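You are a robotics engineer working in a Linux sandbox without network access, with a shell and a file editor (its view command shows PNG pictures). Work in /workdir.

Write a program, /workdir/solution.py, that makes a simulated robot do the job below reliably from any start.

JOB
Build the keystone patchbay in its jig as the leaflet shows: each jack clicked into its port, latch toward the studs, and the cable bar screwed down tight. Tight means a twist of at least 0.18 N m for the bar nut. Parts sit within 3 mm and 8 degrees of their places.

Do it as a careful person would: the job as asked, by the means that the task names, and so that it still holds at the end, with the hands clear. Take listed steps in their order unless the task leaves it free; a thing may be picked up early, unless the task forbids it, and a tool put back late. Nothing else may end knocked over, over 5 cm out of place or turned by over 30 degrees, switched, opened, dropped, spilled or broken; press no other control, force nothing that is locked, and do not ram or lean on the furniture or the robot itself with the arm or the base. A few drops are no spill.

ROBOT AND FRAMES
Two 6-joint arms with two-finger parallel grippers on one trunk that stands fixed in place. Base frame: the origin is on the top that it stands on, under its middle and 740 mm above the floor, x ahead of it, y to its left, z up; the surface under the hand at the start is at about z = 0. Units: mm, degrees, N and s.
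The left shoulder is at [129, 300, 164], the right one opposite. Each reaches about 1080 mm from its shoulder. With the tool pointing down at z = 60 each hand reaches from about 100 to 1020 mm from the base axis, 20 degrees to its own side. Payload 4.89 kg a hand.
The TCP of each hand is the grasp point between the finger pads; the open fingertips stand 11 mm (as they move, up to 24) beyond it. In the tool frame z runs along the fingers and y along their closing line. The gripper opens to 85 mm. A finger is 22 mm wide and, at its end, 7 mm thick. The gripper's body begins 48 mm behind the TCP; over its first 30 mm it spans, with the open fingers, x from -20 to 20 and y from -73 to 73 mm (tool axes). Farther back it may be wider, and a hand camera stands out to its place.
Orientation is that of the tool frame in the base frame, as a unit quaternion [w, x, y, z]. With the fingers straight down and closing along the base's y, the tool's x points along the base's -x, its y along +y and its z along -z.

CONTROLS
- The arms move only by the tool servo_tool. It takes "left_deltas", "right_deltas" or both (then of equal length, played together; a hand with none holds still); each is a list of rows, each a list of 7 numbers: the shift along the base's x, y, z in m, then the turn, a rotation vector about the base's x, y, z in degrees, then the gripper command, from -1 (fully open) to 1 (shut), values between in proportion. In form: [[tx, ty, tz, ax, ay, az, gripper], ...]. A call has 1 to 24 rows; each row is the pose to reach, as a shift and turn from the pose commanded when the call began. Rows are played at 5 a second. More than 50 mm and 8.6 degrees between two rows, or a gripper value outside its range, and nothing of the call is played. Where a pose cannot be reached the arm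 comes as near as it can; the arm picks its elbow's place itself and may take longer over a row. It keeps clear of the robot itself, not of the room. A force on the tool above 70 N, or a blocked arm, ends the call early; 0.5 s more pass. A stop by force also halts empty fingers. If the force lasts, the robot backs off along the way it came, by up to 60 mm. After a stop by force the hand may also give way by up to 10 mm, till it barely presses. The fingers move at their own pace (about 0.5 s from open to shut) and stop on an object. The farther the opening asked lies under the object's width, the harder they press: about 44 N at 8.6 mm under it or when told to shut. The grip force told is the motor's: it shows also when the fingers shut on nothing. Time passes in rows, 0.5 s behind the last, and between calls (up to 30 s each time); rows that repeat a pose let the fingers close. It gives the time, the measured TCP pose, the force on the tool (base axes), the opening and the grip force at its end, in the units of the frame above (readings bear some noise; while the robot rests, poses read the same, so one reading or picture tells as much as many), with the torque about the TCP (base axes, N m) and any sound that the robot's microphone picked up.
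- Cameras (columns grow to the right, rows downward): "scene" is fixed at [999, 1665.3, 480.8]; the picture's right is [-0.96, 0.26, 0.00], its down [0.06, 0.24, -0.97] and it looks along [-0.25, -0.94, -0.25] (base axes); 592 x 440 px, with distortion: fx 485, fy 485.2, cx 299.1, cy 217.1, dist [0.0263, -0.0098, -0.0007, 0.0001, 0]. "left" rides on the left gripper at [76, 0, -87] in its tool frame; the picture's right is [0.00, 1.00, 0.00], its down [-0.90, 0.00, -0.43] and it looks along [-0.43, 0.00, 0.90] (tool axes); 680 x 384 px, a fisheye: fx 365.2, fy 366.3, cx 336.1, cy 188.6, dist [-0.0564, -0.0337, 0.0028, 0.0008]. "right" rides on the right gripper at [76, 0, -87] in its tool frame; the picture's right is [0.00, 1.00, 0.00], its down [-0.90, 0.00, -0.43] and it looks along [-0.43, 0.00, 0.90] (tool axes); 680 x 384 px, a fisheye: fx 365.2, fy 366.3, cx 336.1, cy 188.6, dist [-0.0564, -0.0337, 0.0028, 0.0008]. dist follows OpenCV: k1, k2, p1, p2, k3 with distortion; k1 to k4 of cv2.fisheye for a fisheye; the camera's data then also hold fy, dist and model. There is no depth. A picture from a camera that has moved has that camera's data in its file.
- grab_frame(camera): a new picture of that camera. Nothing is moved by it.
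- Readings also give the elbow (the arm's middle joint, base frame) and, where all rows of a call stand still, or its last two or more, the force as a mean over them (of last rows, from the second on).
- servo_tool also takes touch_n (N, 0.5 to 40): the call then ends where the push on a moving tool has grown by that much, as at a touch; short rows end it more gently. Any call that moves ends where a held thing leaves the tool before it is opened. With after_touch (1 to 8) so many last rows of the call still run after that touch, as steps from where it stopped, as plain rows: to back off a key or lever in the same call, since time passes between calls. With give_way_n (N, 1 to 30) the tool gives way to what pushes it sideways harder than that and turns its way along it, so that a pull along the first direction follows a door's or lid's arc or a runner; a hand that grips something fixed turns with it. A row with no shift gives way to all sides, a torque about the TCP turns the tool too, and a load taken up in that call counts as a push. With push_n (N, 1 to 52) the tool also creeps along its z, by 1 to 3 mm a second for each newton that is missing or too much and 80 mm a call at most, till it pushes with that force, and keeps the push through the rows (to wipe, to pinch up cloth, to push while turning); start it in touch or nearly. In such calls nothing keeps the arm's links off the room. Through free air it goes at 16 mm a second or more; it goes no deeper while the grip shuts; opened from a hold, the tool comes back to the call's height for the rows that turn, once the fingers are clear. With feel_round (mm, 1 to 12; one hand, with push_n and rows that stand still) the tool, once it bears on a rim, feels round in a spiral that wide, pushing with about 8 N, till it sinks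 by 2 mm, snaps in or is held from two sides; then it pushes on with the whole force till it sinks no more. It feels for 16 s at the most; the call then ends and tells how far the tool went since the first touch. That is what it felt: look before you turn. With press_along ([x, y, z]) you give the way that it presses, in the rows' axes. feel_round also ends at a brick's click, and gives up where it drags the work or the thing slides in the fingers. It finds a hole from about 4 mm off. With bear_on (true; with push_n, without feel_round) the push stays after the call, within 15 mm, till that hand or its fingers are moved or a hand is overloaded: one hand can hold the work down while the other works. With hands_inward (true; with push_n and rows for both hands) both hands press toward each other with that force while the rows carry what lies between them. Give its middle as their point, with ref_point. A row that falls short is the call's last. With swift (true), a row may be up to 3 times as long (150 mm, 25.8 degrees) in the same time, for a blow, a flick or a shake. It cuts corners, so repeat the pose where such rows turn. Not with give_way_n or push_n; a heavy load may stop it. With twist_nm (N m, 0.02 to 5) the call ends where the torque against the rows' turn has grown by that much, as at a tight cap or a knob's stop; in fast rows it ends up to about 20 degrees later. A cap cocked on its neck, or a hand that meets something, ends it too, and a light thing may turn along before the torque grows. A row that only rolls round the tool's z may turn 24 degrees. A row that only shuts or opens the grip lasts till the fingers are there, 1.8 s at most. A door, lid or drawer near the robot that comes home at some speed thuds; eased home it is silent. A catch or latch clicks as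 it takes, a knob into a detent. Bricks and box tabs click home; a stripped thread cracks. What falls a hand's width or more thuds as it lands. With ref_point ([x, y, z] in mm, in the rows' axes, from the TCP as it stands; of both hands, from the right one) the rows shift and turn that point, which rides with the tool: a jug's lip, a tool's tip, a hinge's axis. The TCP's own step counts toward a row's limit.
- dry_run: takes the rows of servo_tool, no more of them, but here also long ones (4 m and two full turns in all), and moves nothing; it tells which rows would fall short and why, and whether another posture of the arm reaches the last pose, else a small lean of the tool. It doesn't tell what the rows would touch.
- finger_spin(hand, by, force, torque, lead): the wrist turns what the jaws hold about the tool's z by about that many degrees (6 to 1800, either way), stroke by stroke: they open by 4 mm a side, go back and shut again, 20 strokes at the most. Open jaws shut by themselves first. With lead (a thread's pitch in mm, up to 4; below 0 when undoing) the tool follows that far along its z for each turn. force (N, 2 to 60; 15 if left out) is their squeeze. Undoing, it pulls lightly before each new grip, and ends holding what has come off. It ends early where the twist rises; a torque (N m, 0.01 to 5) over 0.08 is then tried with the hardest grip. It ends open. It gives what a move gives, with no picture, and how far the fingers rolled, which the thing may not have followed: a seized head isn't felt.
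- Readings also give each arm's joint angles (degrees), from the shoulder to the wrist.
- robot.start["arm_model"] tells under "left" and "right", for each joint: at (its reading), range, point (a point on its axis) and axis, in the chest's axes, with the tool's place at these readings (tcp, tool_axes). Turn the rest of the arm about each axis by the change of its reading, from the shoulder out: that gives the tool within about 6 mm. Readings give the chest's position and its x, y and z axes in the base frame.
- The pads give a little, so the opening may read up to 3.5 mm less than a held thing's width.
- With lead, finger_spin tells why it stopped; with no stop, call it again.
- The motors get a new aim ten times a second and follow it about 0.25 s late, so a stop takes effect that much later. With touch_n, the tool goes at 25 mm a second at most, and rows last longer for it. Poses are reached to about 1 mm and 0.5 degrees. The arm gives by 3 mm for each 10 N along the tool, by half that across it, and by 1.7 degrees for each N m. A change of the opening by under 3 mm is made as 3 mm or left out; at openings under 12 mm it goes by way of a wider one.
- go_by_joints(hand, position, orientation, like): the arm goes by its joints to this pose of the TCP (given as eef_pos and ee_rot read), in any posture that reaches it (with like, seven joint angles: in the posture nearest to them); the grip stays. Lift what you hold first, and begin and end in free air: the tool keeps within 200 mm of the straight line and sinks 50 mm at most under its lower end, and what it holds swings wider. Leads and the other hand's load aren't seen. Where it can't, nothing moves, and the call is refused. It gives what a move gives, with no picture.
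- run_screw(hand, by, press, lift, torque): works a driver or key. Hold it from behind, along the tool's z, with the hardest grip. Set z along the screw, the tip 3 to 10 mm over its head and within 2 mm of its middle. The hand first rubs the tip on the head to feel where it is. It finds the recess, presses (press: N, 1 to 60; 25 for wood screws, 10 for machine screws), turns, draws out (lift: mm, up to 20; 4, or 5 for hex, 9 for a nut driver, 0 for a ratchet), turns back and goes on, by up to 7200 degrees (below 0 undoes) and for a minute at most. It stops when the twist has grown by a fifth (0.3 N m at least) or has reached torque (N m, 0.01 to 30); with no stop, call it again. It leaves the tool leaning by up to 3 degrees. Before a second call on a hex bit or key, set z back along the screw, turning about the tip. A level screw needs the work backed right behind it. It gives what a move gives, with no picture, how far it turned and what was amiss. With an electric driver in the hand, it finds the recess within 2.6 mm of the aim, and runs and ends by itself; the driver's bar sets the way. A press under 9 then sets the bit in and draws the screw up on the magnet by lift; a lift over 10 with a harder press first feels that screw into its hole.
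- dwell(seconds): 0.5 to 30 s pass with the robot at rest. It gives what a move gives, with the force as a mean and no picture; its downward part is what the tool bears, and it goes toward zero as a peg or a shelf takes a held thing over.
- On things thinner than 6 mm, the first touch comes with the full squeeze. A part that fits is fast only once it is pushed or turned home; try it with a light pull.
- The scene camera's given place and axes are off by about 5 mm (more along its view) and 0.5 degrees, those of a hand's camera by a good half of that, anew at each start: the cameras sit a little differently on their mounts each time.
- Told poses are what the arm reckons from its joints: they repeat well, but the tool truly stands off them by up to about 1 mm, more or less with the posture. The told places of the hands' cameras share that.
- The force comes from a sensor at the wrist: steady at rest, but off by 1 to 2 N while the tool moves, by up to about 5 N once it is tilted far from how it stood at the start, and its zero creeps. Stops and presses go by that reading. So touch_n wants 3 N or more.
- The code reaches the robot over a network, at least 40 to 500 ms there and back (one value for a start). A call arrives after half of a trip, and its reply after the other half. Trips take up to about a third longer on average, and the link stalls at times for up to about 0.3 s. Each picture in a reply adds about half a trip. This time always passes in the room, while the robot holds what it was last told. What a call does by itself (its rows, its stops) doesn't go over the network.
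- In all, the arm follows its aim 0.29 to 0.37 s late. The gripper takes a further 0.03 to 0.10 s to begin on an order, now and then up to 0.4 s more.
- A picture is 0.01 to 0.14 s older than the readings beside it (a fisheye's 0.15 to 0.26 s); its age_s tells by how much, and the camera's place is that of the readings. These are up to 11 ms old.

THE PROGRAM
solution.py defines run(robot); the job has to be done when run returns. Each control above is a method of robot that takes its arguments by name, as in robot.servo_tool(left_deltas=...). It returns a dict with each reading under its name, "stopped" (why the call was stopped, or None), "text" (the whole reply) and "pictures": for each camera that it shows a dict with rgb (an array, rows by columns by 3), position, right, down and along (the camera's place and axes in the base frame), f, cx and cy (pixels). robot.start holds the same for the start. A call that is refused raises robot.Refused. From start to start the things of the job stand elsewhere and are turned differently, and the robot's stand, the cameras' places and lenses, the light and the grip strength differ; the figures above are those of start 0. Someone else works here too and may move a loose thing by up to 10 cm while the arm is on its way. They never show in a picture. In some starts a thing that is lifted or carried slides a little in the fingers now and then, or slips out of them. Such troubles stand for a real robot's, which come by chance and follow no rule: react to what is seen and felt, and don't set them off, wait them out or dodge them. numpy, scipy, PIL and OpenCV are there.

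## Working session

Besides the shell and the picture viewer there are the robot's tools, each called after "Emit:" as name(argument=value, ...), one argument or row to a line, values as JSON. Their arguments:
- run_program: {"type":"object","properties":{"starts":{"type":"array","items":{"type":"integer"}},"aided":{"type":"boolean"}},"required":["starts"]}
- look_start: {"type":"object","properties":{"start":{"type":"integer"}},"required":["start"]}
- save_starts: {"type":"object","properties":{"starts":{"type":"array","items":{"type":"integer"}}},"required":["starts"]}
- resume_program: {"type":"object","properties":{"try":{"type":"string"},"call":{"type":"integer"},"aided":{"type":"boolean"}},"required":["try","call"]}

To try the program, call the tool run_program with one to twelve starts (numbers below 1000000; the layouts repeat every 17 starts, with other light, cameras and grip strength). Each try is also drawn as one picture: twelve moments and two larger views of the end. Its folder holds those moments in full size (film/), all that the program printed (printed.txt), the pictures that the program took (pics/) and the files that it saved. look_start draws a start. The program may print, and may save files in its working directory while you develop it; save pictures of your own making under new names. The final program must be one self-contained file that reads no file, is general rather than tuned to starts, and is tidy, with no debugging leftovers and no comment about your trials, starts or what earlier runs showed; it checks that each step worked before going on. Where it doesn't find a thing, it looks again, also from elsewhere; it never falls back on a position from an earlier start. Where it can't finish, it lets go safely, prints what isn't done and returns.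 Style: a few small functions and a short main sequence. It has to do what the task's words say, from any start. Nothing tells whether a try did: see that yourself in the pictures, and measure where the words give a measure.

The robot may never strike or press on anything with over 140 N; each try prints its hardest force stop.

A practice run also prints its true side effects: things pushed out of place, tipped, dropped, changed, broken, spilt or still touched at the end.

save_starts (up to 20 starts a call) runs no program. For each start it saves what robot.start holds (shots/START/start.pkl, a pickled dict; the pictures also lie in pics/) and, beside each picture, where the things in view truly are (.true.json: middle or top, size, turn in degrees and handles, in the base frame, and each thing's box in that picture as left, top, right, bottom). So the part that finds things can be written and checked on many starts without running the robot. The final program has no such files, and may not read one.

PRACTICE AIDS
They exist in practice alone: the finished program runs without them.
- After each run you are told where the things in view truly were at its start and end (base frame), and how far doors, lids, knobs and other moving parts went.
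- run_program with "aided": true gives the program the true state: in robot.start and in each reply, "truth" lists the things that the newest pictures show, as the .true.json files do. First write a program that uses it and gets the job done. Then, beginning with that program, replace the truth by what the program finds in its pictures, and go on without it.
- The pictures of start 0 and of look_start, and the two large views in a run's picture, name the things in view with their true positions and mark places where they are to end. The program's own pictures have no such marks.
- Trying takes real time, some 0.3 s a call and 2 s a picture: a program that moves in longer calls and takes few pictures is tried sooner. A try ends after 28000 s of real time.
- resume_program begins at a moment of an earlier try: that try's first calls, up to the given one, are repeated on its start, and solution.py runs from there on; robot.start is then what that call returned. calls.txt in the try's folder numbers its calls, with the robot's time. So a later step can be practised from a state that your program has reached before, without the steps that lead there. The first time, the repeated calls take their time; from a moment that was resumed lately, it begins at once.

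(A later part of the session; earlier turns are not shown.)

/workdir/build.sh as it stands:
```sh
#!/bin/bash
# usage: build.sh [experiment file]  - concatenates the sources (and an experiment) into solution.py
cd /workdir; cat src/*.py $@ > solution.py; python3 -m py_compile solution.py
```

```bash
cd /workdir; cat src/g_parts.py
```

```text
# ---------------------------------------------------------------- finding the parts

# Hue, its tolerance and the least saturation of each colour, in a picture balanced by the board's wood.
HUES = {"blue": (124, 35, 0.28), "green": (-127, 25, 0.35), "red": (-3, 17, 0.45),
        "orange": (-39, 14, 0.58), "yellow": (-79, 11, 0.58)}
KINDS = dict.fromkeys(["blue", "green", "red", "orange", "white"], JACK) | {"yellow": NUT, "steel": SPACER}
GREYS = {"white": "plastic", "steel": "metal"}
TABLE_TO_WOOD = np.array([0.88, 1.06, 1.42])
COLOUR_WEIGHT, LEANING_GAIN, LEAST_SHARE, MOST_LEFT = 4.0, 300.0, 0.35, 0.7
LOOKALIKES = [box(*np.ravel(corners, "F")) for corners in [((-124, -27, BOARD_TOP), (-100, -9, PANEL_TOP)), *RESTS]]
OVER_THE_BOARD = [(x, 60, yaw) for x, first in ((320, 90), (110, 270), (-110, 90), (-320, 270))
                  for yaw in (first, 360 - first)]
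AROUND_THE_BOARD = [(-400, 330, 0), (-250, -200, 0), (400, -150, 0), (450, 330, 0)]


class Part:
    """A part of the kit: roughly placed until it has been examined, loose until it has been fitted."""

    def __init__(self, kind, colour, pose, score=0.0):
        self.kind, self.colour, self.pose, self.score = kind, colour, pose, score
        self.examined = self.flat = self.fitted = False

    def __str__(self):
        return f"{self.colour} {self.kind.name}"

    def box(self):
        half = self.kind.half
        if not self.examined:
            half = half + (4, 4, 0) if self.kind is not JACK else np.array([20, 20, half[2]])
        return self.pose, (-half, half)

    def distance(self, other):
        """How far the middle of another part is from this one's box."""
        return Room([self.box()]).clearance(np.array([[*other.pose[:3, 3], 0]]))


def above(values, level, softness):
    return np.clip((values - level) / softness + 0.5, 0, 1).astype(np.float32)


def ground_level(cell, points):
    """The height of the panel, the board or the table under some points."""
    x, y, _ = np.moveaxis(carry(inverse(cell.panel), points), -1, 0)
    return np.max([top * ((x0 < x) & (x < x1) & (y0 < y) & (y < y1))
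                   for (x0, y0, _), (x1, y1, top) in (BOARD, FIXTURES[0])], axis=0)


def within_bounds(cell, points):
    """Which points are places for a part: short of the leads' plugs, the leaflet and the robot's feet."""
    x, y, _ = np.moveaxis(carry(inverse(cell.panel), points), -1, 0)
    feet = [np.linalg.norm((points - foot)[..., :2], axis=-1) for foot in [0] + [arm.shoulder for arm in cell.arms]]
    return (x > -520) & ((y < 255) | (np.abs(x) > 265)) & (np.min(feet, axis=0) > 75)


def gleams(contrast, pale, step):
    """Where a short bright streak runs between darker flanks, as along a steel tube; step is the grid's in mm."""
    def disc(radius):
        return cv2.getStructuringElement(cv2.MORPH_ELLIPSE, (2 * int(radius / step) + 1,) * 2)

    ridge = cv2.morphologyEx(cv2.blur(np.maximum(contrast, -0.6), (3, 3)), cv2.MORPH_TOPHAT, disc(8))
    streaks = cv2.dilate(above(ridge, 0.24, 0.1) * pale, disc(3.5))
    _, labels, boxes, _ = cv2.connectedComponentsWithStats((streaks > 0.3).astype(np.uint8))
    return streaks * (np.hypot(*boxes.T[2:4]) * step < 65)[labels]


def evidence(cell, shot, points, known):
    """How much each of a level grid of points shows of each colour, and which are seen beside some known parts."""
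    def tones(rgb):
        red, green, blue = np.moveaxis(np.log((rgb + 8.0) / (shot.arm.wood + 8)), -1, 0)
        return (red + green + blue) / 3, (red - green + 0.2) + 1j * (blue - green - 0.32)

    rgb, seen = shot.top_view(points)
    light, tone = tones(rgb)
    step = np.linalg.norm(points[0, 1, :2] - points[0, 0, :2])
    ground = np.where((seen & (light > -0.65))[..., None], rgb, np.minimum(shot.arm.wood * TABLE_TO_WOOD, 255))
    ground_light, ground_tone = tones(cv2.medianBlur(ground.astype(np.uint8), 2 * int(32 / step) + 1))
    maps = {colour: above(np.abs(tone), least, 0.1)
            * above(tolerance, np.abs(np.angle(tone * np.exp(-1j * np.radians(hue)), deg=True)), 6)
            for colour, (hue, tolerance, least) in HUES.items()}
    eye = shot.pose[:3, 3]
    behind = eye + (points - eye) * (eye[2] - BOARD_TOP) / (eye[2] - points[..., 2:])
    on_board = ndimage.binary_erosion(ground_level(cell, behind) > 0, iterations=3, border_value=1)
    on_wood, contrast = above(np.abs(ground_tone), 0.25, 0.1), light - ground_light
    maps["pale"] = above(0.22, np.abs(tone), 0.1) * above(np.where(on_board, light, contrast), -0.45, 0.2)
    maps["white"] = maps["pale"] * above(contrast, 0.13 - 0.3 * on_wood, 0.1)
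    gleam = gleams(contrast, maps["pale"] * ~on_board, step) * above(0.25, np.abs(tone), 0.1)
    maps["plastic"], maps["metal"] = (np.where(on_board, maps["pale"], on_table) for on_table in (maps["white"], gleam))
    maps["dark"], maps["light"] = above(-contrast, 0.7, 0.3), contrast.astype(np.float32)
    maps["odd"] = above(np.hypot(contrast, 1.5 * np.abs(tone - ground_tone)), 0.2, 0.2)
    for shape, pose in [(LOOKALIKES, cell.panel)] + [(part.kind.shape, part.pose) for part in known]:
        hit = cast(eye, unit(points - eye).reshape(-1, 3), shape, pose)[0].reshape(seen.shape) < np.inf
        seen &= ~ndimage.binary_dilation(hit, iterations=2)
    return maps, seen


def disc_mean(values, outer, inner=0.0):
    distance = np.hypot(*np.mgrid[-9:10, -9:10]) * 1.5
    weights = above(outer, distance, 1.5) * above(distance, inner - 1, 1.5)
    return cv2.filter2D(values, -1, weights / weights.sum())


def likeness(cell, shots, places):
    """For each colour: how much it looks as if such a part were at each place, and how well that is seen."""
    sums, weights = collections.defaultdict(float), collections.defaultdict(float)
    for shot, height in itertools.product(shots, (12, 34)):
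        points, eye = places + height * Z, shot.pose[:3, 3]
        maps, seen = evidence(cell, shot, points, [part for part in cell.parts if part.fitted or part.kind is BAR])
        weight = disc_mean(seen.astype(np.float32), 7) ** 4 * (400 / np.linalg.norm(points - eye, axis=-1)) ** 4
        if height == 12:
            scores = {colour: disc_mean(maps[colour], 8) for colour in [*HUES, "white"]}
            scores["yellow"] = np.maximum(scores["yellow"], disc_mean(maps["yellow"], 12, 9))
            scores |= {name: disc_mean(maps[name], 6) for name in GREYS.values()}
        else:
            bore = disc_mean(maps["light"], 6.5, 5) - disc_mean(maps["light"], 2)
            scores = {"steel": np.clip(bore / 0.6, 0, 1) * disc_mean(maps["pale"], 6.5, 5)}
        for colour, score in scores.items():
            sums[colour], weights[colour] = sums[colour] + weight * score, weights[colour] + weight
    return {colour: sums[colour] / (weights[colour] + 0.15) for colour in sums}, weights


def spot_parts(cell, shots, wanted=None, least=0.55):
    """Put what the shots show in the place of the loose parts known there. Any grey thing may be a wanted pale part."""
    places = carry(cell.panel, plane((-540, 640), (-340, 480), 1.5))
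    places[..., 2] = ground_level(cell, places)
    scores, weights = likeness(cell, shots, places)
    if wanted in GREYS:
        scores[wanted] = np.maximum(scores[wanted], 0.74 * np.abs(scores[GREYS[wanted]]) ** 0.6)
    if wanted == "steel":
        scores["white"] *= 0
    cell.parts = [part for part in cell.parts if part.fitted or part.kind is BAR
                  or weights[part.colour].flat[np.linalg.norm(places - part.pose[:3, 3], axis=-1).argmin()] < 0.6]
    found, possible = [], within_bounds(cell, places)
    for colour, kind in KINDS.items():
        blobs, count = ndimage.label(scores[colour] * possible > least)
        found += [Part(kind, colour, shift(*places[blob].mean(0) + kind.half[2] * Z), scores[colour][blob].max())
                  for blob in (blobs == number + 1 for number in range(count))]
    for part in sorted(found, key=lambda part: -part.score):
        if all(apart(part.pose, other.pose)[0] > 16 for other in cell.parts):
            cell.parts.append(part)


class Search:
    """The colours that some shots show around a point, to lay the shape of a part over."""

    def __init__(self, cell, part, shots, reach):
        self.kind, size = part.kind, np.linalg.norm(part.kind.half)
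        self.step = max(1, size / 40)
        self.rim = int(reach / self.step) + 1
        half = (int((1.25 * size + 4) / self.step) + self.rim) * self.step
        self.points = plane((-half, half + 0.1), (-half, half + 0.1), self.step) + part.pose[:3, 3]
        self.views = []
        names = GREYS.get(part.colour, part.colour), "plastic" if part.colour == "white" else "pale", "dark", "odd"
        alike = [other for other in cell.parts if (other.fitted or other.kind is BAR) and part.kind is not BAR
                 and (other.colour == part.colour or part.kind is SPACER)]
        for shot in shots:
            maps, seen = evidence(cell, shot, self.points, alike)
            maps = np.stack([(maps[name] - 0.45) * seen for name in names], -1)
            self.views.append((shot.pose[:3, 3], maps.astype(np.float32), seen))

    def match(self, pose):
        """The pose shifted to where its paints fit best, how much speaks for it, and what share of the most."""
        core, patterns, score = self.points[self.rim:-self.rim, self.rim:-self.rim], [], 0.0
        for eye, maps, _ in self.views:
            depth, _, paint = cast(eye, unit(core - eye).reshape(-1, 3), self.kind.shape, pose)
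            if self.kind is SPACER and self.kind.round(pose):
                paint[paint == BODY] = OTHER  # Standing steel mirrors the ground.
            covered = depth.reshape(core.shape[:2]) < np.inf
            pattern = np.eye(4)[paint.reshape(covered.shape)] * covered[..., None] * (1, 1, 2.5, 0.2)
            patterns.append(0.55 * pattern.sum(-1))
            fringe = ndimage.binary_dilation(covered, iterations=4) & ~ndimage.binary_dilation(covered)
            pattern[..., BODY] -= 0.5 * (fringe - fringe.sum() / fringe.size)
            score = score + cv2.matchTemplate(maps, pattern.astype(np.float32), cv2.TM_CCORR)
        _, best, _, (column, row) = cv2.minMaxLoc(score)
        most = sum((pattern * np.maximum(seen[row:row + len(core), column:column + len(core)], 0.25)).sum()
                   for pattern, (_, _, seen) in zip(patterns, self.views))
        return shift((column - self.rim) * self.step, (row - self.rim) * self.step) @ pose, best, best / most


def part_patches(cell, part, pose, shots, scale):
    size = 2 * np.linalg.norm(part.kind.half) + 14
    scene = [([box(*np.ravel(BOARD, "F")), *PANEL], cell.panel)]
    scene += [(other.kind.shape, other.pose) for other in cell.parts if other.examined and other is not part]
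    return [Patch(shot, pose[:3, 3], (size, size), scale * min(1, 130 / size), scene) for shot in shots]


def best_fit(cell, part, shots, search, guesses, give):
    """Refine some guesses of a part's pose as far as they may give; the least cost and the pose with it."""
    def cost(fit):
        return fit[1] - COLOUR_WEIGHT * search.match(fit[0])[1]

    def refined(pose, patches):
        return refine(part.kind.shape, pose, patches, holding(give) + part.kind.sameness(pose))

    patches = part_patches(cell, part, guesses[0], shots, 1)
    rough, _ = min((refined(pose, patches) for pose in guesses), key=cost)
    fine = refined(rough, part_patches(cell, part, rough, shots, 2))
    return cost(fine) / len(shots), fine[0]


def supports(cell, part):
    """The heights of the things that a part may be lying on."""
    reach = part.kind.half.max() + 10
    levels = set(ground_level(cell, part.pose[:3, 3] + plane((-reach, reach + 1), (-reach, reach + 1), reach / 2)).flat)
    levels |= {round(other.pose[2, 3] + other.kind.half[2]) for other in cell.parts if other.fitted
               and other.distance(part) < reach}
    return sorted(levels | {REST_TOP} if part.kind is BAR else levels)


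def flat_guesses(part, search, levels):
    """The likeliest poses of a part that rests on one of these levels, the best first."""
    guesses = []
    for level, rest in itertools.product(levels, part.kind.rests):
        poses = part.kind.resting(rest, np.r_[part.pose[:2, 3], level], 4 if part.kind is BAR else 12)
        matches = [search.match(pose) for pose in poses]
        scores = np.array([score for _, score, _ in matches])
        guesses += itertools.compress(matches, scores == ndimage.maximum_filter1d(scores, 3, mode="wrap"))
    return [pose for pose, _, share in sorted(guesses, key=lambda guess: -guess[1]) if share > 0.2][:8]


def examine(cell, part, shots):
    """Find just how a part lies from close shots of it; whether it is there at all."""
    kind, reach = part.kind, 120 if part.kind is BAR else 18
    for _ in range(3):
        search, levels = Search(cell, part, shots, reach), supports(cell, part)
        guesses = flat_guesses(part, search, levels)
        if not guesses:
            return False
        if np.abs(guesses[0] - part.pose)[:2, 3].max() < reach / 2:
            break
        part.pose = guesses[0]
    flat_cost, flat = best_fit(cell, part, shots, search, guesses, ON_THE_FLAT)
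    matches = [search.match(kind.lowered(frame(tilted[:3, :3], part.pose[:3, 3]), level))
               for pose in guesses[:2 if kind is BAR else 8] for tilted in kind.tilted(pose) for level in levels]
    guesses = [flat] + [pose for pose, _, _ in sorted(matches, key=lambda guess: -guess[1])[:7]]
    free_cost, free = best_fit(cell, part, shots, search, guesses, (5, 5, 3, 8, 8, 8))
    pose = flat if free_cost > flat_cost - LEANING_GAIN else free
    patches = part_patches(cell, part, pose, shots, 2)
    with_it, without = np.sum([patch.misfits(kind.shape, pose) for patch in patches], axis=0)
    if search.match(pose)[2] < LEAST_SHARE or with_it >= MOST_LEFT * without or not within_bounds(cell, pose[:3, 3]):
        return False
    part.pose, part.flat, part.examined = pose, pose is flat, True
    return True


def inspect(cell, part):
    """Look closely at a part and at its neighbours, and forget those that are not there; whether the part is."""
    near = [other for other in cell.parts if not other.examined and other is not part and part.distance(other) < 50]
    part.examined = False
    with contextlib.suppress(Trouble):
        shots = cell.two_looks(part.pose[:3, 3], 300 if part.kind is BAR else 175)
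        for each in [other for other in near if other.kind is not BAR] + [part]:
            examine(cell, each, shots)
    for other in [*near, part]:
        if not (other.examined or other.kind is BAR):
            cell.parts.remove(other)
            cell.phantoms.append(other)
    if part.examined:
        cell.parts = [other for other in cell.parts if other is part or other.fitted or part.distance(other) > 0]
    return part.examined


def survey(cell, wanted=None, attempt=0):
    """Look over the board and the table around it for the loose parts, in each attempt from other sides."""
    facing, shots = heading(cell.panel[:, 0]) + 45 * attempt, []
    for x, y, yaw in OVER_THE_BOARD + AROUND_THE_BOARD * (attempt > 2):
        with contextlib.suppress(Trouble):
            shots.append(cell.look(carry(cell.panel, (x, y, 16)), 380, yaw=facing + yaw))
    spot_parts(cell, shots, wanted, 0.55 - 0.05 * attempt)


def doubts(cell, part):
    """How often a hand has failed near a part, or a close look has found no such part there."""
    return (sum(apart(tool, part.pose)[0] < 35 for _, tool in cell.shunned)
            + sum(other.colour == part.colour and apart(other.pose, part.pose)[0] < 20 for other in cell.phantoms))


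def locate(cell, seat):
    """A loose part for a seat, examined. Looks again, near its last place and then everywhere, if it is not there."""
    def promise(part):
        trust = min(part.score, 0.75) + np.isinf(part.score) * (doubts(cell, part) < 5) - 0.15 * doubts(cell, part)
        return 1000 * trust - apart(part.pose, cell.panel @ seat.pose)[0] / 2

    parts = []
    for attempt in range(4):
        if attempt == 1 and parts:
            spot_parts(cell, cell.two_looks(parts[0].pose[:3, 3], 380), seat.colour)
        elif attempt:
            survey(cell, seat.colour, attempt)
        parts = [part for part in cell.parts if (part.kind, part.colour, part.fitted) == (seat.kind, seat.colour, False)]
        parts = sorted((part for part in parts if attempt or doubts(cell, part) < 5), key=promise, reverse=True)
        for part in parts[:6 if attempt else 1]:
            if part in cell.parts and inspect(cell, part):
                return part
    raise Trouble(f"no {seat.colour} {seat.kind.name} was found")
```

```bash
cd /workdir; cat src/h_plan.py src/b_models.py
```

```text
# ---------------------------------------------------------------- choosing holds

HOVER, SLACK, STROKE, OVERTRAVEL = 60, 16, 60, 18
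TIGHTEST, EASY = np.array([-10, 1.5]), np.array([18, 8])
STAGE_SPOTS = [(x, y) for y in (72, -66, 190) for x in range(-180, 181, 45)] + [(-172, 15), (172, 15)]
# Number of moves, number of spots tried, and the cost of a plan found before that makes this search needless.
SEARCHES = (1, 0, 0), (2, 6, 68), (2, 99, 105), (3, 5, 125), (3, 12, 185)
Seat = collections.namedtuple("Seat", "name kind colour pose entry fit")
Move = collections.namedtuple("Move", "part arm grasp opening start end final")


def engaged(cell, seat, pose):
    """Whether a part at this pose has entered a seat. Pulling it out from there could lift the panel."""
    steps = np.array([step_between(cell.panel @ seat.pose @ twin, pose) for twin in seat.kind.twins])
    aside, height, angle = np.hypot(*steps[0, :2]), steps[0, 2], np.linalg.norm(steps[:, 3:], axis=1).min()
    return aside < 5 and -4 < height < seat.entry - 1 and angle < 18


def free_spots(cell, part, goal):
    """Points on the board where a part may be set down, the best first."""
    room, found = cell.room(part, floor=-100), []
    for x, y in STAGE_SPOTS:
        spot = carry(cell.panel, (x, y, BOARD_TOP))
        space = room.clearance(np.array([[*spot + 5 * Z, 0]]))
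        if space > 30:
            way = np.linalg.norm(spot - goal[:3, 3]) + np.linalg.norm(spot - part.pose[:3, 3]) / 2
            found.append((way - 5 * min(space, 40), spot))
    return [spot for _, spot in sorted(found, key=lambda choice: choice[0])]


def visits(kind, tool, final):
    """The poses that a hand is told to take for its work at a tool pose; at a seat, the last one makes it press."""
    poses = [shift(z=HOVER) @ tool, tool]
    if final and kind is NUT:
        poses += [tool @ turn(Z, -STROKE), tool @ turn(Z, STROKE)]
    return poses + [shift(z=-(OVERTRAVEL if kind is JACK else 6)) @ tool] * final


class Planner:
    """Finds the holds (arm, number of a grasp) that bring a part to its seat, with stops on the board if need be.

    For a cramped part it tries more grasps and a narrower opening, and looks for a way to set it down as it lies.
    """

    def __init__(self, cell, part, seat, cramped=False):
        self.cell, self.part, self.seat, self.kind, self.cramped = cell, part, seat, part.kind, cramped
        self.choices, self.slack = (self.kind.spare_grasps, 8) if cramped else (self.kind.grasps, SLACK)
        self.room, self.things = cell.room(part, floor=-5), cell.room(part, floor=-100)
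        self.ground = Room([(np.eye(4), TABLE), (cell.panel, BOARD)])
        self.idle = {arm: cell.idle_rods(arm) for arm in cell.arms}
        self.places = {"start": part.pose, "seat": cell.panel @ seat.pose}
        rests = [frame(part.pose[:3, :3])] if cramped else self.kind.rests[:self.kind.safe_rests]
        for rank, spot in enumerate(free_spots(cell, part, self.places["seat"])):
            for number, rest in enumerate(rests):
                self.places |= {(rank, number, yaw): pose for yaw, pose in enumerate(self.kind.resting(rest, spot, 30))}
        self.stages = [place for place in list(self.places)[2:]
                       if self.things.clearance(placed(self.kind.balls(), self.places[place])) > 3]
        for name in ("grasps", "stances", "leg", "onward", "stops"):
            setattr(self, name, functools.lru_cache(None)(getattr(self, name)))

    def hand(self, grasp):
        """Balls that cover the hand both before and after it has shut on the part."""
        width = round(self.kind.width(grasp))
        return np.vstack([hand_balls(width), hand_balls(width + self.slack)])

    def grasps(self, place):
        """For each grasp that comes from above at a place and clears the ground: its cost and the twins it suits."""
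        if place not in ("start", "seat") and place != (0, place[1], 0):
            return self.grasps((0, place[1], 0))
        found = collections.defaultdict(list)
        for twin, (number, (grasp, cost)) in itertools.product(self.kind.twins, enumerate(self.choices)):
            tool = self.places[place] @ twin @ grasp
            lean, skew = np.degrees([np.arccos(np.clip(-tool[2, 2], -1, 1)), np.arcsin(min(abs(tool[2, 1]), 1))])
            square = lean < 1 and abs(grasp[1, 1]) > 0.9 and (self.kind is BAR or abs(grasp[0, 3]) < 1)
            if lean > 62 or skew > 35 or place == "seat" and not square:
                continue
            if self.ground.clearance(placed(self.hand(grasp), tool)) > TIGHTEST[1]:
                found[number].append((cost + lean / 15 + skew / 3, twin))
        return found

    def awkwardness(self, arm, tool, hand, final):
        """What it costs that an arm comes near things when it works at a tool pose; infinite if it cannot."""
        solutions = [arm.solve(pose) for pose in visits(self.kind, tool, final)]
        if any(joints is None for joints in solutions) or np.ptp(solutions, axis=0).max() > 150:
            return np.inf
        margins = EASY
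        for joints in solutions:
            robot, room = arm.clearances(joints, hand, self.room, self.idle[arm])
            margins = np.minimum(margins, (robot, np.inf if final and joints is solutions[-1] else room))
            if (margins < TIGHTEST).any():
                return np.inf
        failures = [apart(tool, pose) for other, pose in self.cell.shunned if other is arm]
        alike, nearby = sum(max(gap) < 10 for gap in failures), sum(distance < 25 for distance, _ in failures)
        behind_trunk = max(solutions[0][0] - 75, 0)
        if alike > 1 or nearby > 4 and not (final or self.cramped):
            return np.inf
        return (EASY - margins) @ (2, 1.5) + 2 * behind_trunk + 60 * alike + 10 * nearby

    def stances(self, hold, place):
        """Cost, roll of the wrist and pose of the part for each way to have a hold at a place."""
        arm, grasp, found = hold[0], self.choices[hold[1]][0], []
        for cost, twin in self.grasps(place).get(hold[1], []):
            pose = self.places[place] @ twin
            cost += self.awkwardness(arm, pose @ grasp, self.hand(grasp), place == "seat")
            if cost < np.inf:
                found.append((cost, arm.solve(pose @ grasp)[5], pose))
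        return found

    def leg(self, hold, start, end):
        """The cost of a move with a hold to a place from another, or from anywhere, and the part's poses at both."""
        legs = [(cost + end_cost + abs(roll - end_roll) / 10, pose, end_pose)
                for end_cost, end_roll, end_pose in self.stances(hold, end)
                for cost, roll, pose in (self.stances(hold, start) if start else [(0, end_roll, None)])]
        return min(legs, key=lambda leg: leg[0], default=(np.inf, None, None))

    def onward(self, hold, start, moves, spots):
        """The cost of getting to the seat in so many moves, the first with this hold, and where that one ends."""
        if moves == 1:
            return self.leg(hold, start, "seat")[0], "seat"
        best, at_start = (np.inf, None), self.leg(hold, None, start)[0] if start else 0
        for cost, place, then in self.stops(moves - 1, spots):
            cost += 12 * (then[0] is not hold[0])
            at_end = min((own for own, _ in self.grasps(place).get(hold[1], [])), default=np.inf)
            if cost + at_start + at_end < best[0] - 2 and cost + self.leg(hold, start, place)[0] < best[0]:
                best = cost + self.leg(hold, start, place)[0], place
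        return best

    def stops(self, moves, spots):
        """Cost, place and hold for each way to the seat in so many moves from one of the best spots."""
        found = []
        for place in (place for place in self.stages if place[0] < spots):
            for hold in itertools.product(self.cell.arms, self.grasps(place)):
                cost, end = self.onward(hold, None, moves, spots)
                if cost < np.inf and self.stances(hold, place):
                    cost += self.leg(hold, place, end)[0] - self.leg(hold, None, end)[0]
                    found.append((cost + place[0] / 2, place, hold))
        return sorted(found, key=lambda way: way[0])

    def holds(self):
        """The holds that can be taken where the part lies, the best first."""
        holds = itertools.product(self.cell.arms, self.grasps("start"))
        return sorted((hold for hold in holds if self.stances(hold, "start")),
                      key=lambda hold: self.leg(hold, None, "start")[0])

    def move(self, hold, place):
        grasp, ends = self.choices[hold[1]][0], self.leg(hold, "start", place)[1:]
        return Move(self.part, hold[0], grasp, self.kind.width(grasp) + self.slack, *ends, place == "seat")

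    def toward_seat(self):
        """The first move of the best way to the seat, or None."""
        inside, best = engaged(self.cell, self.seat, self.part.pose), (np.inf, None)
        for moves, spots, enough in SEARCHES[:1] if inside else SEARCHES[0 if self.part.flat else 1:]:
            if best[0] < enough:
                break
            for hold in self.holds():
                cost, place = self.onward(hold, "start", moves, spots)
                cost += 20 * moves + 6 * self.cell.arms.index(hold[0])
                if cost < best[0]:
                    best = cost, self.move(hold, place)
        return best[1]

    def into_the_open(self):
        """The best move to a free spot that is not where the part lies already, or None."""
        stages = [place for place in self.stages if apart(self.places[place], self.part.pose)[0] > 20][:70]
        holds = [hold for hold in self.holds() if stages and hold[1] in self.grasps(stages[0])][:25]
        ways = [(self.leg(hold, "start", place)[0] + place[0], hold, place) for hold in holds for place in stages]
        cost, hold, place = min(ways, key=lambda way: way[0], default=(np.inf, None, None))
        return self.move(hold, place) if cost < np.inf else None


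def next_move(cell, part, seat):
    """A move toward the seat; failing that, one that takes the part, or one that is in its way, to a free spot."""
    seated = Part(part.kind, part.colour, cell.panel @ seat.pose)
    loose = [other for other in cell.parts if not other.fitted and other is not part]
    at_seat, beside = ([other for other in loose if place.distance(other) < 45 or other.distance(place) < 30]
                       for place in (seated, part))
    move = Planner(cell, part, seat).toward_seat()
    if move is None:
        for other in at_seat + beside:
            if other in cell.parts and not other.examined:
                inspect(cell, other)
        move = Planner(cell, part, seat).toward_seat()
    for other in at_seat + [part] * (not engaged(cell, seat, part.pose)) + beside:
        if move is None and other in cell.parts:
            move = Planner(cell, other, seat, cramped=True).into_the_open()
    if move is None or move.part not in cell.parts:
        raise Trouble(f"no hand can get hold of the {part}")
    return move


# ---------------------------------------------------------------- the hand and the kit

CAMERA_MOUNT = frame([[0, -0.9028, -0.4300], [1, 0, 0], [0, -0.4300, 0.9028]], (76.3, 0, -86.9))
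LENS_BLUR = 1.2
MISFIT_SCALE = 14.0
ANY_WAY = [22 * unit(np.array(way)) for way in itertools.product((-1, 0, 1), repeat=2) if any(way)]


def fingertip(gap):
    """How far the fingertips stand beyond the TCP at this opening."""
    return 24.2 - 57 * (1 - np.sqrt(1 - (gap / 114 - 0.096) ** 2))


def finger_shape(gap):
    tip, half = fingertip(gap), gap / 2
    return [box(-11, 11, *sorted(side * np.array([half, half + thick])), tip - 45, tip - back)
            for side in (-1, 1) for thick, back in ((7, 0), (13, 7))]


class Kind:
    """A kind of part about the middle of its bounding box: how it can rest, be gripped and be turned into itself."""

    def __init__(self, name, shape, rests, grips, depths, offsets=(0,), safe_rests=1, twins=(np.eye(4),),
                 tilts=ANY_WAY, corner_grips=()):
        corners = np.vstack([piece.corners for piece in shape])
        self.name, self.rests, self.safe_rests, self.twins, self.tilts = name, rests, safe_rests, twins, tilts
        self.middle, self.half = (corners.max(0) + corners.min(0)) / 2, np.ptp(corners, axis=0) / 2
        self.shape = [Piece(*np.split(piece.corners - self.middle, 2), piece.paint) for piece in shape]
        self.corners = corners - self.middle
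        self.grasps = self.grasps_about(grips, depths, offsets)
        self.spare_grasps = self.grasps_about([*grips, turn(X, 90)], (3.5, 0, -3), (0, -7, 7, -12, 12))
        self.spare_grasps += [(grasp, cost + 15) for grasp, cost in self.grasps_about(corner_grips, (3.5, 0), [0])]

    def grasps_about(self, grips, depths, offsets):
        """Tool poses in the part's frame, each with a cost: from all round some closing lines, deep and shallow."""
        return [(grip @ turn(Y, angle) @ turn(Z, flip) @ shift(offset, 0, depth - fingertip(self.width(grip))),
                 2 * order + depths[0] - depth + abs(offset)) for order, grip in enumerate(grips)
                for angle in range(0, 360, 15) for flip in (0, 180) for depth in depths for offset in offsets]

    def width(self, grasp):
        return 2 * np.abs(grasp[:3, 1]) @ self.half

    def balls(self):
        """A row of balls that covers it."""
        radius = np.hypot(*np.sort(self.half)[:2])
        end = np.eye(3)[self.half.argmax()] * (self.half.max() - 0.4 * radius)
        return rod_balls([(-end, end, radius)])

    def lowered(self, pose, level):
        """The pose raised or lowered until the part touches this level."""
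        return shift(z=level - carry(pose, self.corners)[:, 2].min()) @ pose

    def resting(self, rest, ground, step):
        """Its poses on a point of the ground, resting in one way and turned in steps of so many degrees."""
        yaws = [0] if self.round(rest) else range(0, 360, step)
        return [self.lowered(shift(*ground) @ turn(Z, yaw) @ rest, ground[2]) for yaw in yaws]

    def tilted(self, pose):
        """Poses that it may take instead of a flat one if it leans on something."""
        return [nudged(pose, np.r_[0, 0, 0, carry(turn(Z, heading(pose[:, 0])), (*tilt, 0))]) for tilt in self.tilts]

    def round(self, pose):
        """Whether it looks the same at any yaw in this pose."""
        return len(self.twins) > 4 and abs(pose[2, 2]) > 0.9

    def sameness(self, pose):
        """A stiffness against the turn that makes no difference to a round part."""
        axis = np.r_[0, 0, 0, pose[:3, 2]]
        return 1e6 * (len(self.twins) > 4) * np.outer(axis, axis)


def twins(step, flips=(0, 180)):
    return [turn(Z, yaw) @ turn(X, flip) for flip in flips for yaw in range(0, 360, step)]


# A jack's z runs from its nose to its cap, and its y points to the latch.
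JACK = Kind("jack", [
    Piece(oblong(-5.7, 5.7, -6.5, 6.5, 0), oblong(-7.2, 7.2, -8.05, 8.05, 1.7), BODY),
    box(-7.2, 7.2, -8.05, 8.05, 1.7, 9.3, BODY), box(-8.1, 8.1, -9.65, 9.65, 9.3, 26.1, BODY),
    box(-4.3, 4.3, 10.2, 13, 10.9, 26.1, BODY), box(-4.3, 4.3, 10.2, 14.9, 26.1, 28.5, BODY),
    box(-6.85, 6.85, -8, 8, 26.1, 31.2, CAP), box(-2.35, 2.35, -7.5, 7.5, 31, 31.3, BODY),
    box(-6, 6, -4.5, 4.5, -0.05, 0.1, DARK),
    *(box(x - 1.35, x + 1.35, y - 0.85, y + 0.85, 31, 31.3) for x in (-5.2, 5.2) for y in (-5.3, -1.8, 1.8, 5.3))],
    rests=[np.eye(4), turn(Y, 90), turn(Y, -90), turn(X, 90), turn(X, -83), turn(X, 180)],
    grips=[shift(z=2.9), shift(0, -2.6, 2.4) @ turn(Z, 90), shift(y=-2.6) @ turn(X, 90)], depths=(3.5, 0.5, -2.5),
    safe_rests=3, corner_grips=[turn(axis, angle) @ grip for angle in (40, -40)
                                for axis, grip in ((X, np.eye(4)), (Y, turn(Z, 90)), (Z, np.eye(4)))])
SPACER = Kind("spacer", [drum(7, 0.1, 33.9, BODY, sides=16), drum(6.9, 0, 34, CAP, sides=16), drum(3.2, -0.1, 34.1, DARK)],
              rests=[np.eye(4), turn(Y, 90)], grips=[np.eye(4)], depths=(0, -4), twins=twins(30))
NUT = Kind("nut", [drum(13, 6, 15, BODY, sides=20), drum(7.6, 0, 6, sides=16), drum(3.1, -0.1, 15.1, DARK)],
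           rests=[np.eye(4), turn(Y, 90), turn(Y, 47.5), turn(Y, 180)], grips=[shift(z=3)], depths=(6.5, 3, 0),
           offsets=(0, -8, 8), safe_rests=2, twins=twins(30, [0]))
BAR = Kind("bar", [box(-120, 120, -9, 9, 0, 5, CAP), *(drum(3.2, -0.1, 5.1, DARK, x) for x in (-108, 108)),
                   *(drum(2, -0.1, 5.1, DARK, x, sides=8) for x in range(-84, 85, 24))],
           rests=[np.eye(4)], grips=[shift(x) for x in (0, -40, 40)], depths=(6.5, 0.5), twins=twins(180),
           tilts=list(itertools.product(range(-60, 61, 30), range(-12, 13, 3))))

# The panel's frame lies on the table under its middle: x from port 1 to port 8, y toward the studs.
BOARD_TOP, PANEL_TOP, REST_TOP, STUD_TOP = 8.0, 16.2, 20.0, 62.3
PORTS = {number: np.array([24.0 * number - 108, -4.8]) for number in range(1, 9)}
STUDS = [np.array([x, 13.9]) for x in (-108.0, 108.0)]


def panel_shape():
    webs = np.r_[-127, [x + side for x, _ in PORTS.values() for side in (-7.6, 7.6)], 127].reshape(-1, 2)
    plates = [(-127, 127, -26.9, -13.2), (-127, 127, 3.6, 26.9)] + [(*web, -13.2, 3.6) for web in webs]
    corners = [(*sorted(np.multiply(xs, a)), *sorted(np.multiply(ys, b))) for a in (-1, 1) for b in (-1, 1)
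               for xs, ys in (((109.5, 127.9), (27.8, 33.2)), ((127.9, 133.3), (13.7, 33.2)))]
    return ([box(*plate, BOARD_TOP, PANEL_TOP) for plate in plates]
            + [box(*corner, BOARD_TOP, 14.3) for corner in corners]
            + [drum(2.7, PANEL_TOP, STUD_TOP, OTHER, *stud, 6) for stud in STUDS]
            + [box(-121, -102.6, -24.2, -11.7, 15, PANEL_TOP + 0.2)])


PANEL = panel_shape()
```

```bash
cd /workdir; cat dbg.py mkresume.py lg.sh; ls runs | tail -20; grep -n "" runs/033_start26/calls.txt | sed -n 552,600p | cut -c1-220
```

```text
import pickle, time, traceback
np.set_printoptions(suppress=True, precision=1, linewidth=200)
LOG = open("log.txt", "w"); STATE = dict(calls=0, t=0, truth=None, shots=[], depth=0, marks=[])
_print = print
def log(*a): _print(f"{STATE['calls']:4d} {STATE['t']:6.0f} " + " " * STATE["depth"], *a, file=LOG, flush=True)
def print(*a):
    log(*a)
    if not str(a[0]).startswith((" ", "Done")): _print(" ".join(map(str, a))[:110])
class Proxy:
    def __init__(s, r): s.r, s.start, s.Refused = r, r.start, r.Refused
    def __getattr__(s, n):
        def call(**k):
            STATE["calls"] += 1
            try: out = getattr(s.r, n)(**k)
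            except s.Refused as e: log("refused", n, e); raise
            STATE["t"] = out.get("time_s", STATE["t"])
            if n == "grab_frame": STATE["truth"] = out.get("truth")
            heard = [l for l in out["text"].split("\n") if "heard" in l or l.startswith("hardest") and l != STATE.get("hardest")]
            for l in heard:
                if l.startswith("hardest"): STATE["hardest"] = l; _print(l)
            opts = {a: b for a, b in k.items() if "deltas" not in a}
            if n not in ("dry_run", "grab_frame") and (heard or out.get("stopped") or opts):
                h = k.get("hand") or [a for a in k if "deltas" in a][0][:-7]
                log(" ", n[:6], opts, "z", out[h + "_eef_pos"][2], "F", out[h + "_wrist_force"], "Tz", out[h + "_wrist_torque"][2], "gap", out[h + "_finger_gap"], ("touch" if "as was asked" in str(out.get("stopped")) else str(out.get("stopped") or "")[:150]), *heard)
            return out
        return call
def truth_near(pose):
    T = [t for t in STATE["truth"] or [] if "centre" in t]
    if not T: return ""
    t = min(T, key=lambda t: np.linalg.norm(np.subtract(t["centre"], pose[:3, 3])))
    return f"| {t['name']} true-est {np.subtract(t['centre'], pose[:3, 3])} tilt {t.get('tilt')} est {np.degrees(np.arccos(np.clip(pose[2, 2], -1, 1))):.0f}"
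def loc(cell, pose): return carry(inverse(cell.panel), pose[:3, 3])
def wrap(name, after):
    f = globals()[name]
    def g(*a, **k):
        out = f(*a, **k); after(out, *a, **k); return out
    globals()[name] = g
_shoot = Cell.shoot
def shoot(s, arm):
    shot = _shoot(s, arm)
    STATE["shots"].append(dict(call=STATE["calls"], name=arm.name, gap=arm.gap, pose=arm.pose, joints=[(a.name, a.joints) for a in s.arms], truth=STATE["truth"], grasp=arm.grasp,
        part=arm.part and (arm.part.kind.name, arm.part.colour), lens={k: v for k, v in shot.lens.items() if k != "rgb"}))
    if arm.part: log("held", f"gap {arm.gap}", truth_near(arm.held()))
    return shot
Cell.shoot = shoot
def _moved(m, cell, *a):
    lean = lambda P: round(np.degrees(np.arccos(min(1, -(P @ m.grasp)[2, 2]))))
    log("MOVE", m.part.colour, m.arm.name, loc(cell, m.start), "->", "seat" if m.final else loc(cell, m.end), "lean", lean(m.start), lean(m.end), "width", round(m.part.kind.width(m.grasp), 1), "CRAMPED" * bool(m.opening - m.part.kind.width(m.grasp) < 10))
wrap("next_move", _moved)
wrap("seen_panel", lambda p, cell, *a: log("panel", step_between(cell.panel, p @ cell.panel)))
wrap("examine", lambda ok, cell, part, *a, **k: log("examine", part.colour, ok, loc(cell, part.pose), "flat" if part.flat else "LEANING", truth_near(part.pose)))
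wrap("seen_at", lambda pose, cell, part, start, *a, **k: log("seen_at", step_between(start, pose), truth_near(pose)))
wrap("spot_parts", lambda _, cell, *a, **k: log("spotted", [(p.colour, *loc(cell, p.pose)[:2].round().astype(int).tolist(), round(float(p.score), 2)) for p in cell.parts if not p.fitted]))
wrap("calibrate", lambda _, cell, arm, *a: log("calibrated", arm.name, step_between(np.eye(4), arm.mount_error), cell.panel[:2, 3], round(heading(cell.panel[:, 0]), 2)))
def snapshot(cell, tag):
    STATE["marks"].append(dict(call=STATE["calls"], tag=tag, panel=cell.panel, order=[a.name for a in cell.arms], arms={a.name: (a.mount_error, a.wood, a.aim, a.opening, a.tare) for a in cell.arms},
        parts=[(p.kind.name, p.colour, p.pose, p.score, p.examined, p.flat, p.fitted) for p in cell.parts]))
    pickle.dump((STATE["shots"], STATE["marks"]), open("data.pkl", "wb"))
_locate = locate
def locate(cell, seat):
    STATE["cell"] = cell; snapshot(cell, seat.name); log("LOCATE", seat.name); return _locate(cell, seat)
_run = run
def run(robot):
    t0 = time.time()
    try: (resume if "RESUME" in globals() else _run)(Proxy(robot))
    except Exception: log(traceback.format_exc()); _print(traceback.format_exc()[-700:])
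    if "cell" in STATE: snapshot(STATE["cell"], "end")
    _print("sim", STATE["t"], "real", round(time.time() - t0), "calls", STATE["calls"])

def resume(robot):
    import base64
    m, model = pickle.loads(base64.b64decode(RESUME)); robot.start = dict(model, **robot.start); cell = Cell(robot); STATE["calls"] = m["call"]
    cell.panel = m["panel"]; cell.arms.sort(key=lambda a: m["order"].index(a.name))
    for a in cell.arms: a.mount_error, a.wood, a.aim, a.opening, a.tare = m["arms"][a.name]
    for n, c, pose, score, ex, flat, fit in m["parts"]:
        p = Part({k.name: k for k in (JACK, NUT, SPACER, BAR)}[n], c, pose, score); p.examined, p.flat, p.fitted = ex, flat, fit; cell.parts.append(p)
    to_do = list(seats()); k = [s.name for s in to_do].index(m["tag"])
    build(cell, globals().get("PICK", lambda x: x)(to_do[k:]))
import pickle,sys,base64,os
d,call=sys.argv[1],int(sys.argv[2]); marks=pickle.load(open(f'runs/{d}/data.pkl','rb'))[1]
m=[m for m in marks if m['call']<=call and m['tag']!='end'][-1]; st=pickle.load(open('shots/0/start.pkl','rb'))
open('res.py','w').write('\nRESUME=%r\n'%base64.b64encode(pickle.dumps((m,{'arm_model':st['arm_model']})))+(f'PICK=lambda x:{sys.argv[3]}\n' if len(sys.argv)>3 else ''))
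os.system('./build.sh dbg.py res.py '+os.environ.get('EXTRA','')); print('resume',d,'at call',m['call'],m['tag'])
#!/bin/bash
# context of the troubles in a run: lg.sh run [before] [after]
grep -B${2:-8} -A${3:-6} "Trouble\|Traceback" runs/$1/log.txt | cut -c1-${4:-210} | sed 's/; the commanded pose is now the measured one//'
027_start20
027_start21
027_start22
027_start23
028_start20
029_start20
030_start21
030_start24
030_start25
030_start27
031_start24
032_start24
033_start26
033_start34
033_start35
033_start36
033_start41
033_start44
033_start45
033_start46
552:552 1211.0 s servo_tool
553:553 1213.0 s servo_tool
554:554 1213.3 s grab_frame
555:555 1214.4 s dry_run
556:556 1216.2 s servo_tool
557:557 1216.5 s grab_frame
558:558 1217.0 s dry_run
559:559 1221.6 s servo_tool
560:560 1221.9 s grab_frame
561:561 1231.4 s dry_run
562:562 1232.8 s servo_tool
563:563 1233.0 s grab_frame
564:564 1233.5 s dry_run
565:565 1238.2 s servo_tool
566:566 1238.4 s grab_frame
567:567 1249.0 s dry_run
568:568 1254.5 s servo_tool
569:569 1256.8 s servo_tool
570:570 1257.3 s dry_run
571:571 1257.5 s grab_frame
572:572 1259.1 s servo_tool
573:573 1262.4 s servo_tool
574:574 1264.1 s servo_tool
575:575 1264.4 s grab_frame
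576:576 1267.0 s servo_tool
577:577 1270.2 s servo_tool
578:578 1272.3 s servo_tool
579:579 1274.1 s servo_tool
580:580 1275.9 s servo_tool
581:581 1277.6 s servo_tool
582:582 1279.4 s servo_tool
583:583 1281.6 s servo_tool
584:584 1283.3 s servo_tool
585:585 1283.7 s dry_run
586:586 1286.1 s servo_tool
587:587 1286.4 s grab_frame
588:588 1287.0 s dry_run
589:589 1292.5 s servo_tool
590:590 1298.2 s servo_tool
591:591 1300.1 s servo_tool
592:592 1300.5 s dry_run
593:593 1306.0 s servo_tool
594:594 1308.4 s servo_tool
595:595 1308.7 s grab_frame
596:596 1311.2 s dry_run
597:597 1315.0 s servo_tool
598:598 1315.3 s dry_run
599:599 1315.6 s grab_frame
600:600 1317.1 s servo_tool
```

```bash
cd /workdir; awk '$1>=493 && $1<=600' runs/033_start26/log.txt | cut -c1-260 | sed 's/; the commanded pose is now the measured one//'
```

```text
 493   1071  panel [ 1.  -0.1  0.   0.  -0.   0. ]
 493   1071     seated [-0.7  0.7  1.  -0.  -0.   0. ] 0.68
 493   1071  Done: the red jack in port 6.
 493   1071  LOCATE the white jack in port 5
 499   1080  examine white True [-93.   76.8  16. ] flat 
 499   1080  MOVE white left [-93.   76.8  16. ] -> [-0.  72.  23.7] lean 30 60 width 24.6 
 507   1104  seen_at [ 0.  -0.   0.   0.   0.   0.1] 
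 509   1109    servo_ {'touch_n': 6} z 36.4 F [1.2, 0.7, 1.2] Tz 0.13 gap 40.3 
 515   1123    servo_ {'touch_n': 4} z 39.1 F [5.4, -0.3, 4.6] Tz 0.08 gap 24.8 touch
 517   1127  LOCATE the white jack in port 5
 523   1136  examine white True [-0.  71.3 23.7] flat 
 523   1136  MOVE white right [-0.  71.3 23.7] -> seat lean 0 0 width 24.6 
 531   1160  seen_at [ 0.7  0.1  0.   0.  -0.  -0.6] 
 533   1165    servo_ {'touch_n': 6} z 46.7 F [-0.8, -1.0, 0.2] Tz -0.01 gap 40.3 
 535   1167  held gap 24.8 
 535   1167  seen_at [ 0.4  0.5  0.  -0.   0.   0.3] 
 539   1175  held gap 24.8 
 539   1175  seen_at [ 0.1  0.5  0.  -0.  -0.   0.7] 
 539   1175  panel [ 1.1 -0.1 -0.  -0.   0.   0. ]
 542   1181    servo_ {'touch_n': 5} z 56.3 F [-1.0, -0.7, 0.2] Tz -0.01 gap 24.8 touch
 543   1184    servo_ {'touch_n': 22} z 56.4 F [-1.1, -0.5, 0.6] Tz 0.0 gap 24.8 touch
 544   1195    servo_ {'push_n': 34, 'feel_round': 3} z 51.3 F [0.4, -0.1, 0.7] Tz -0.06 gap 24.4 stopped in row 6 (right hand): it sank and bears again, or is held from two sides
 545   1198    servo_ {'touch_n': 38} z 43.5 F [4.1, -6.9, 26.5] Tz -0.06 gap 24.4 
 546   1200    servo_ {'push_n': 50} z 40.6 F [0.5, -16.6, 50.8] Tz -0.05 gap 24.4 
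 554   1213  panel [-0.9  0.4  0.  -0.   0.  -0. ]
 554   1213     seated [-1.4  1.3  6.6 -0.  -0.   0. ] 0.79
 554   1213  Trouble with the white jack in port 5: the white jack is not seen in its seat.
 554   1213  LOCATE the white jack in port 5
 560   1222  examine white True [ 8.6 -4.8 28.2] LEANING 
 560   1222  Trouble with the white jack in port 5: no hand can get hold of the white jack.
 560   1222  LOCATE the white jack in port 5
 566   1238  examine white True [10.2 -4.7 27.2] LEANING 
 566   1238  MOVE white right [10.2 -4.7 27.2] -> seat lean 7 0 width 24.6 
 571   1257  seen_at [-0.2  0.   0.   0.  -0.  -1.4] 
 573   1262    servo_ {'touch_n': 6} z 50.4 F [-0.7, -1.2, 0.2] Tz 0.02 gap 40.3 
 575   1264  held gap 24.8 
 575   1264  seen_at [ 0.1 -0.   0.   0.1  0.5  4.3] 
 576   1267    servo_ {'touch_n': 22} z 50.6 F [-0.4, -1.4, 1.3] Tz 0.05 gap 24.8 touch
 577   1270    servo_ {'touch_n': 38} z 47.2 F [-3.2, -7.4, 33.7] Tz 0.14 gap 24.8 
 578   1272    servo_ {'push_n': 50} z 41.9 F [-2.8, -10.4, 50.9] Tz 0.21 gap 24.4 
 584   1283  Done: the white jack in port 5.
 584   1283  LOCATE the spacer on stud 1
 595   1308  examine steel True [-225.1   81.1   24.9] flat 
 595   1308  MOVE steel left [-225.1   81.1   24.9] -> seat lean 0 0 width 14.1 
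 599   1315  seen_at [-0.1 -0.5  0.  -0.   0.  -0. ] 
```

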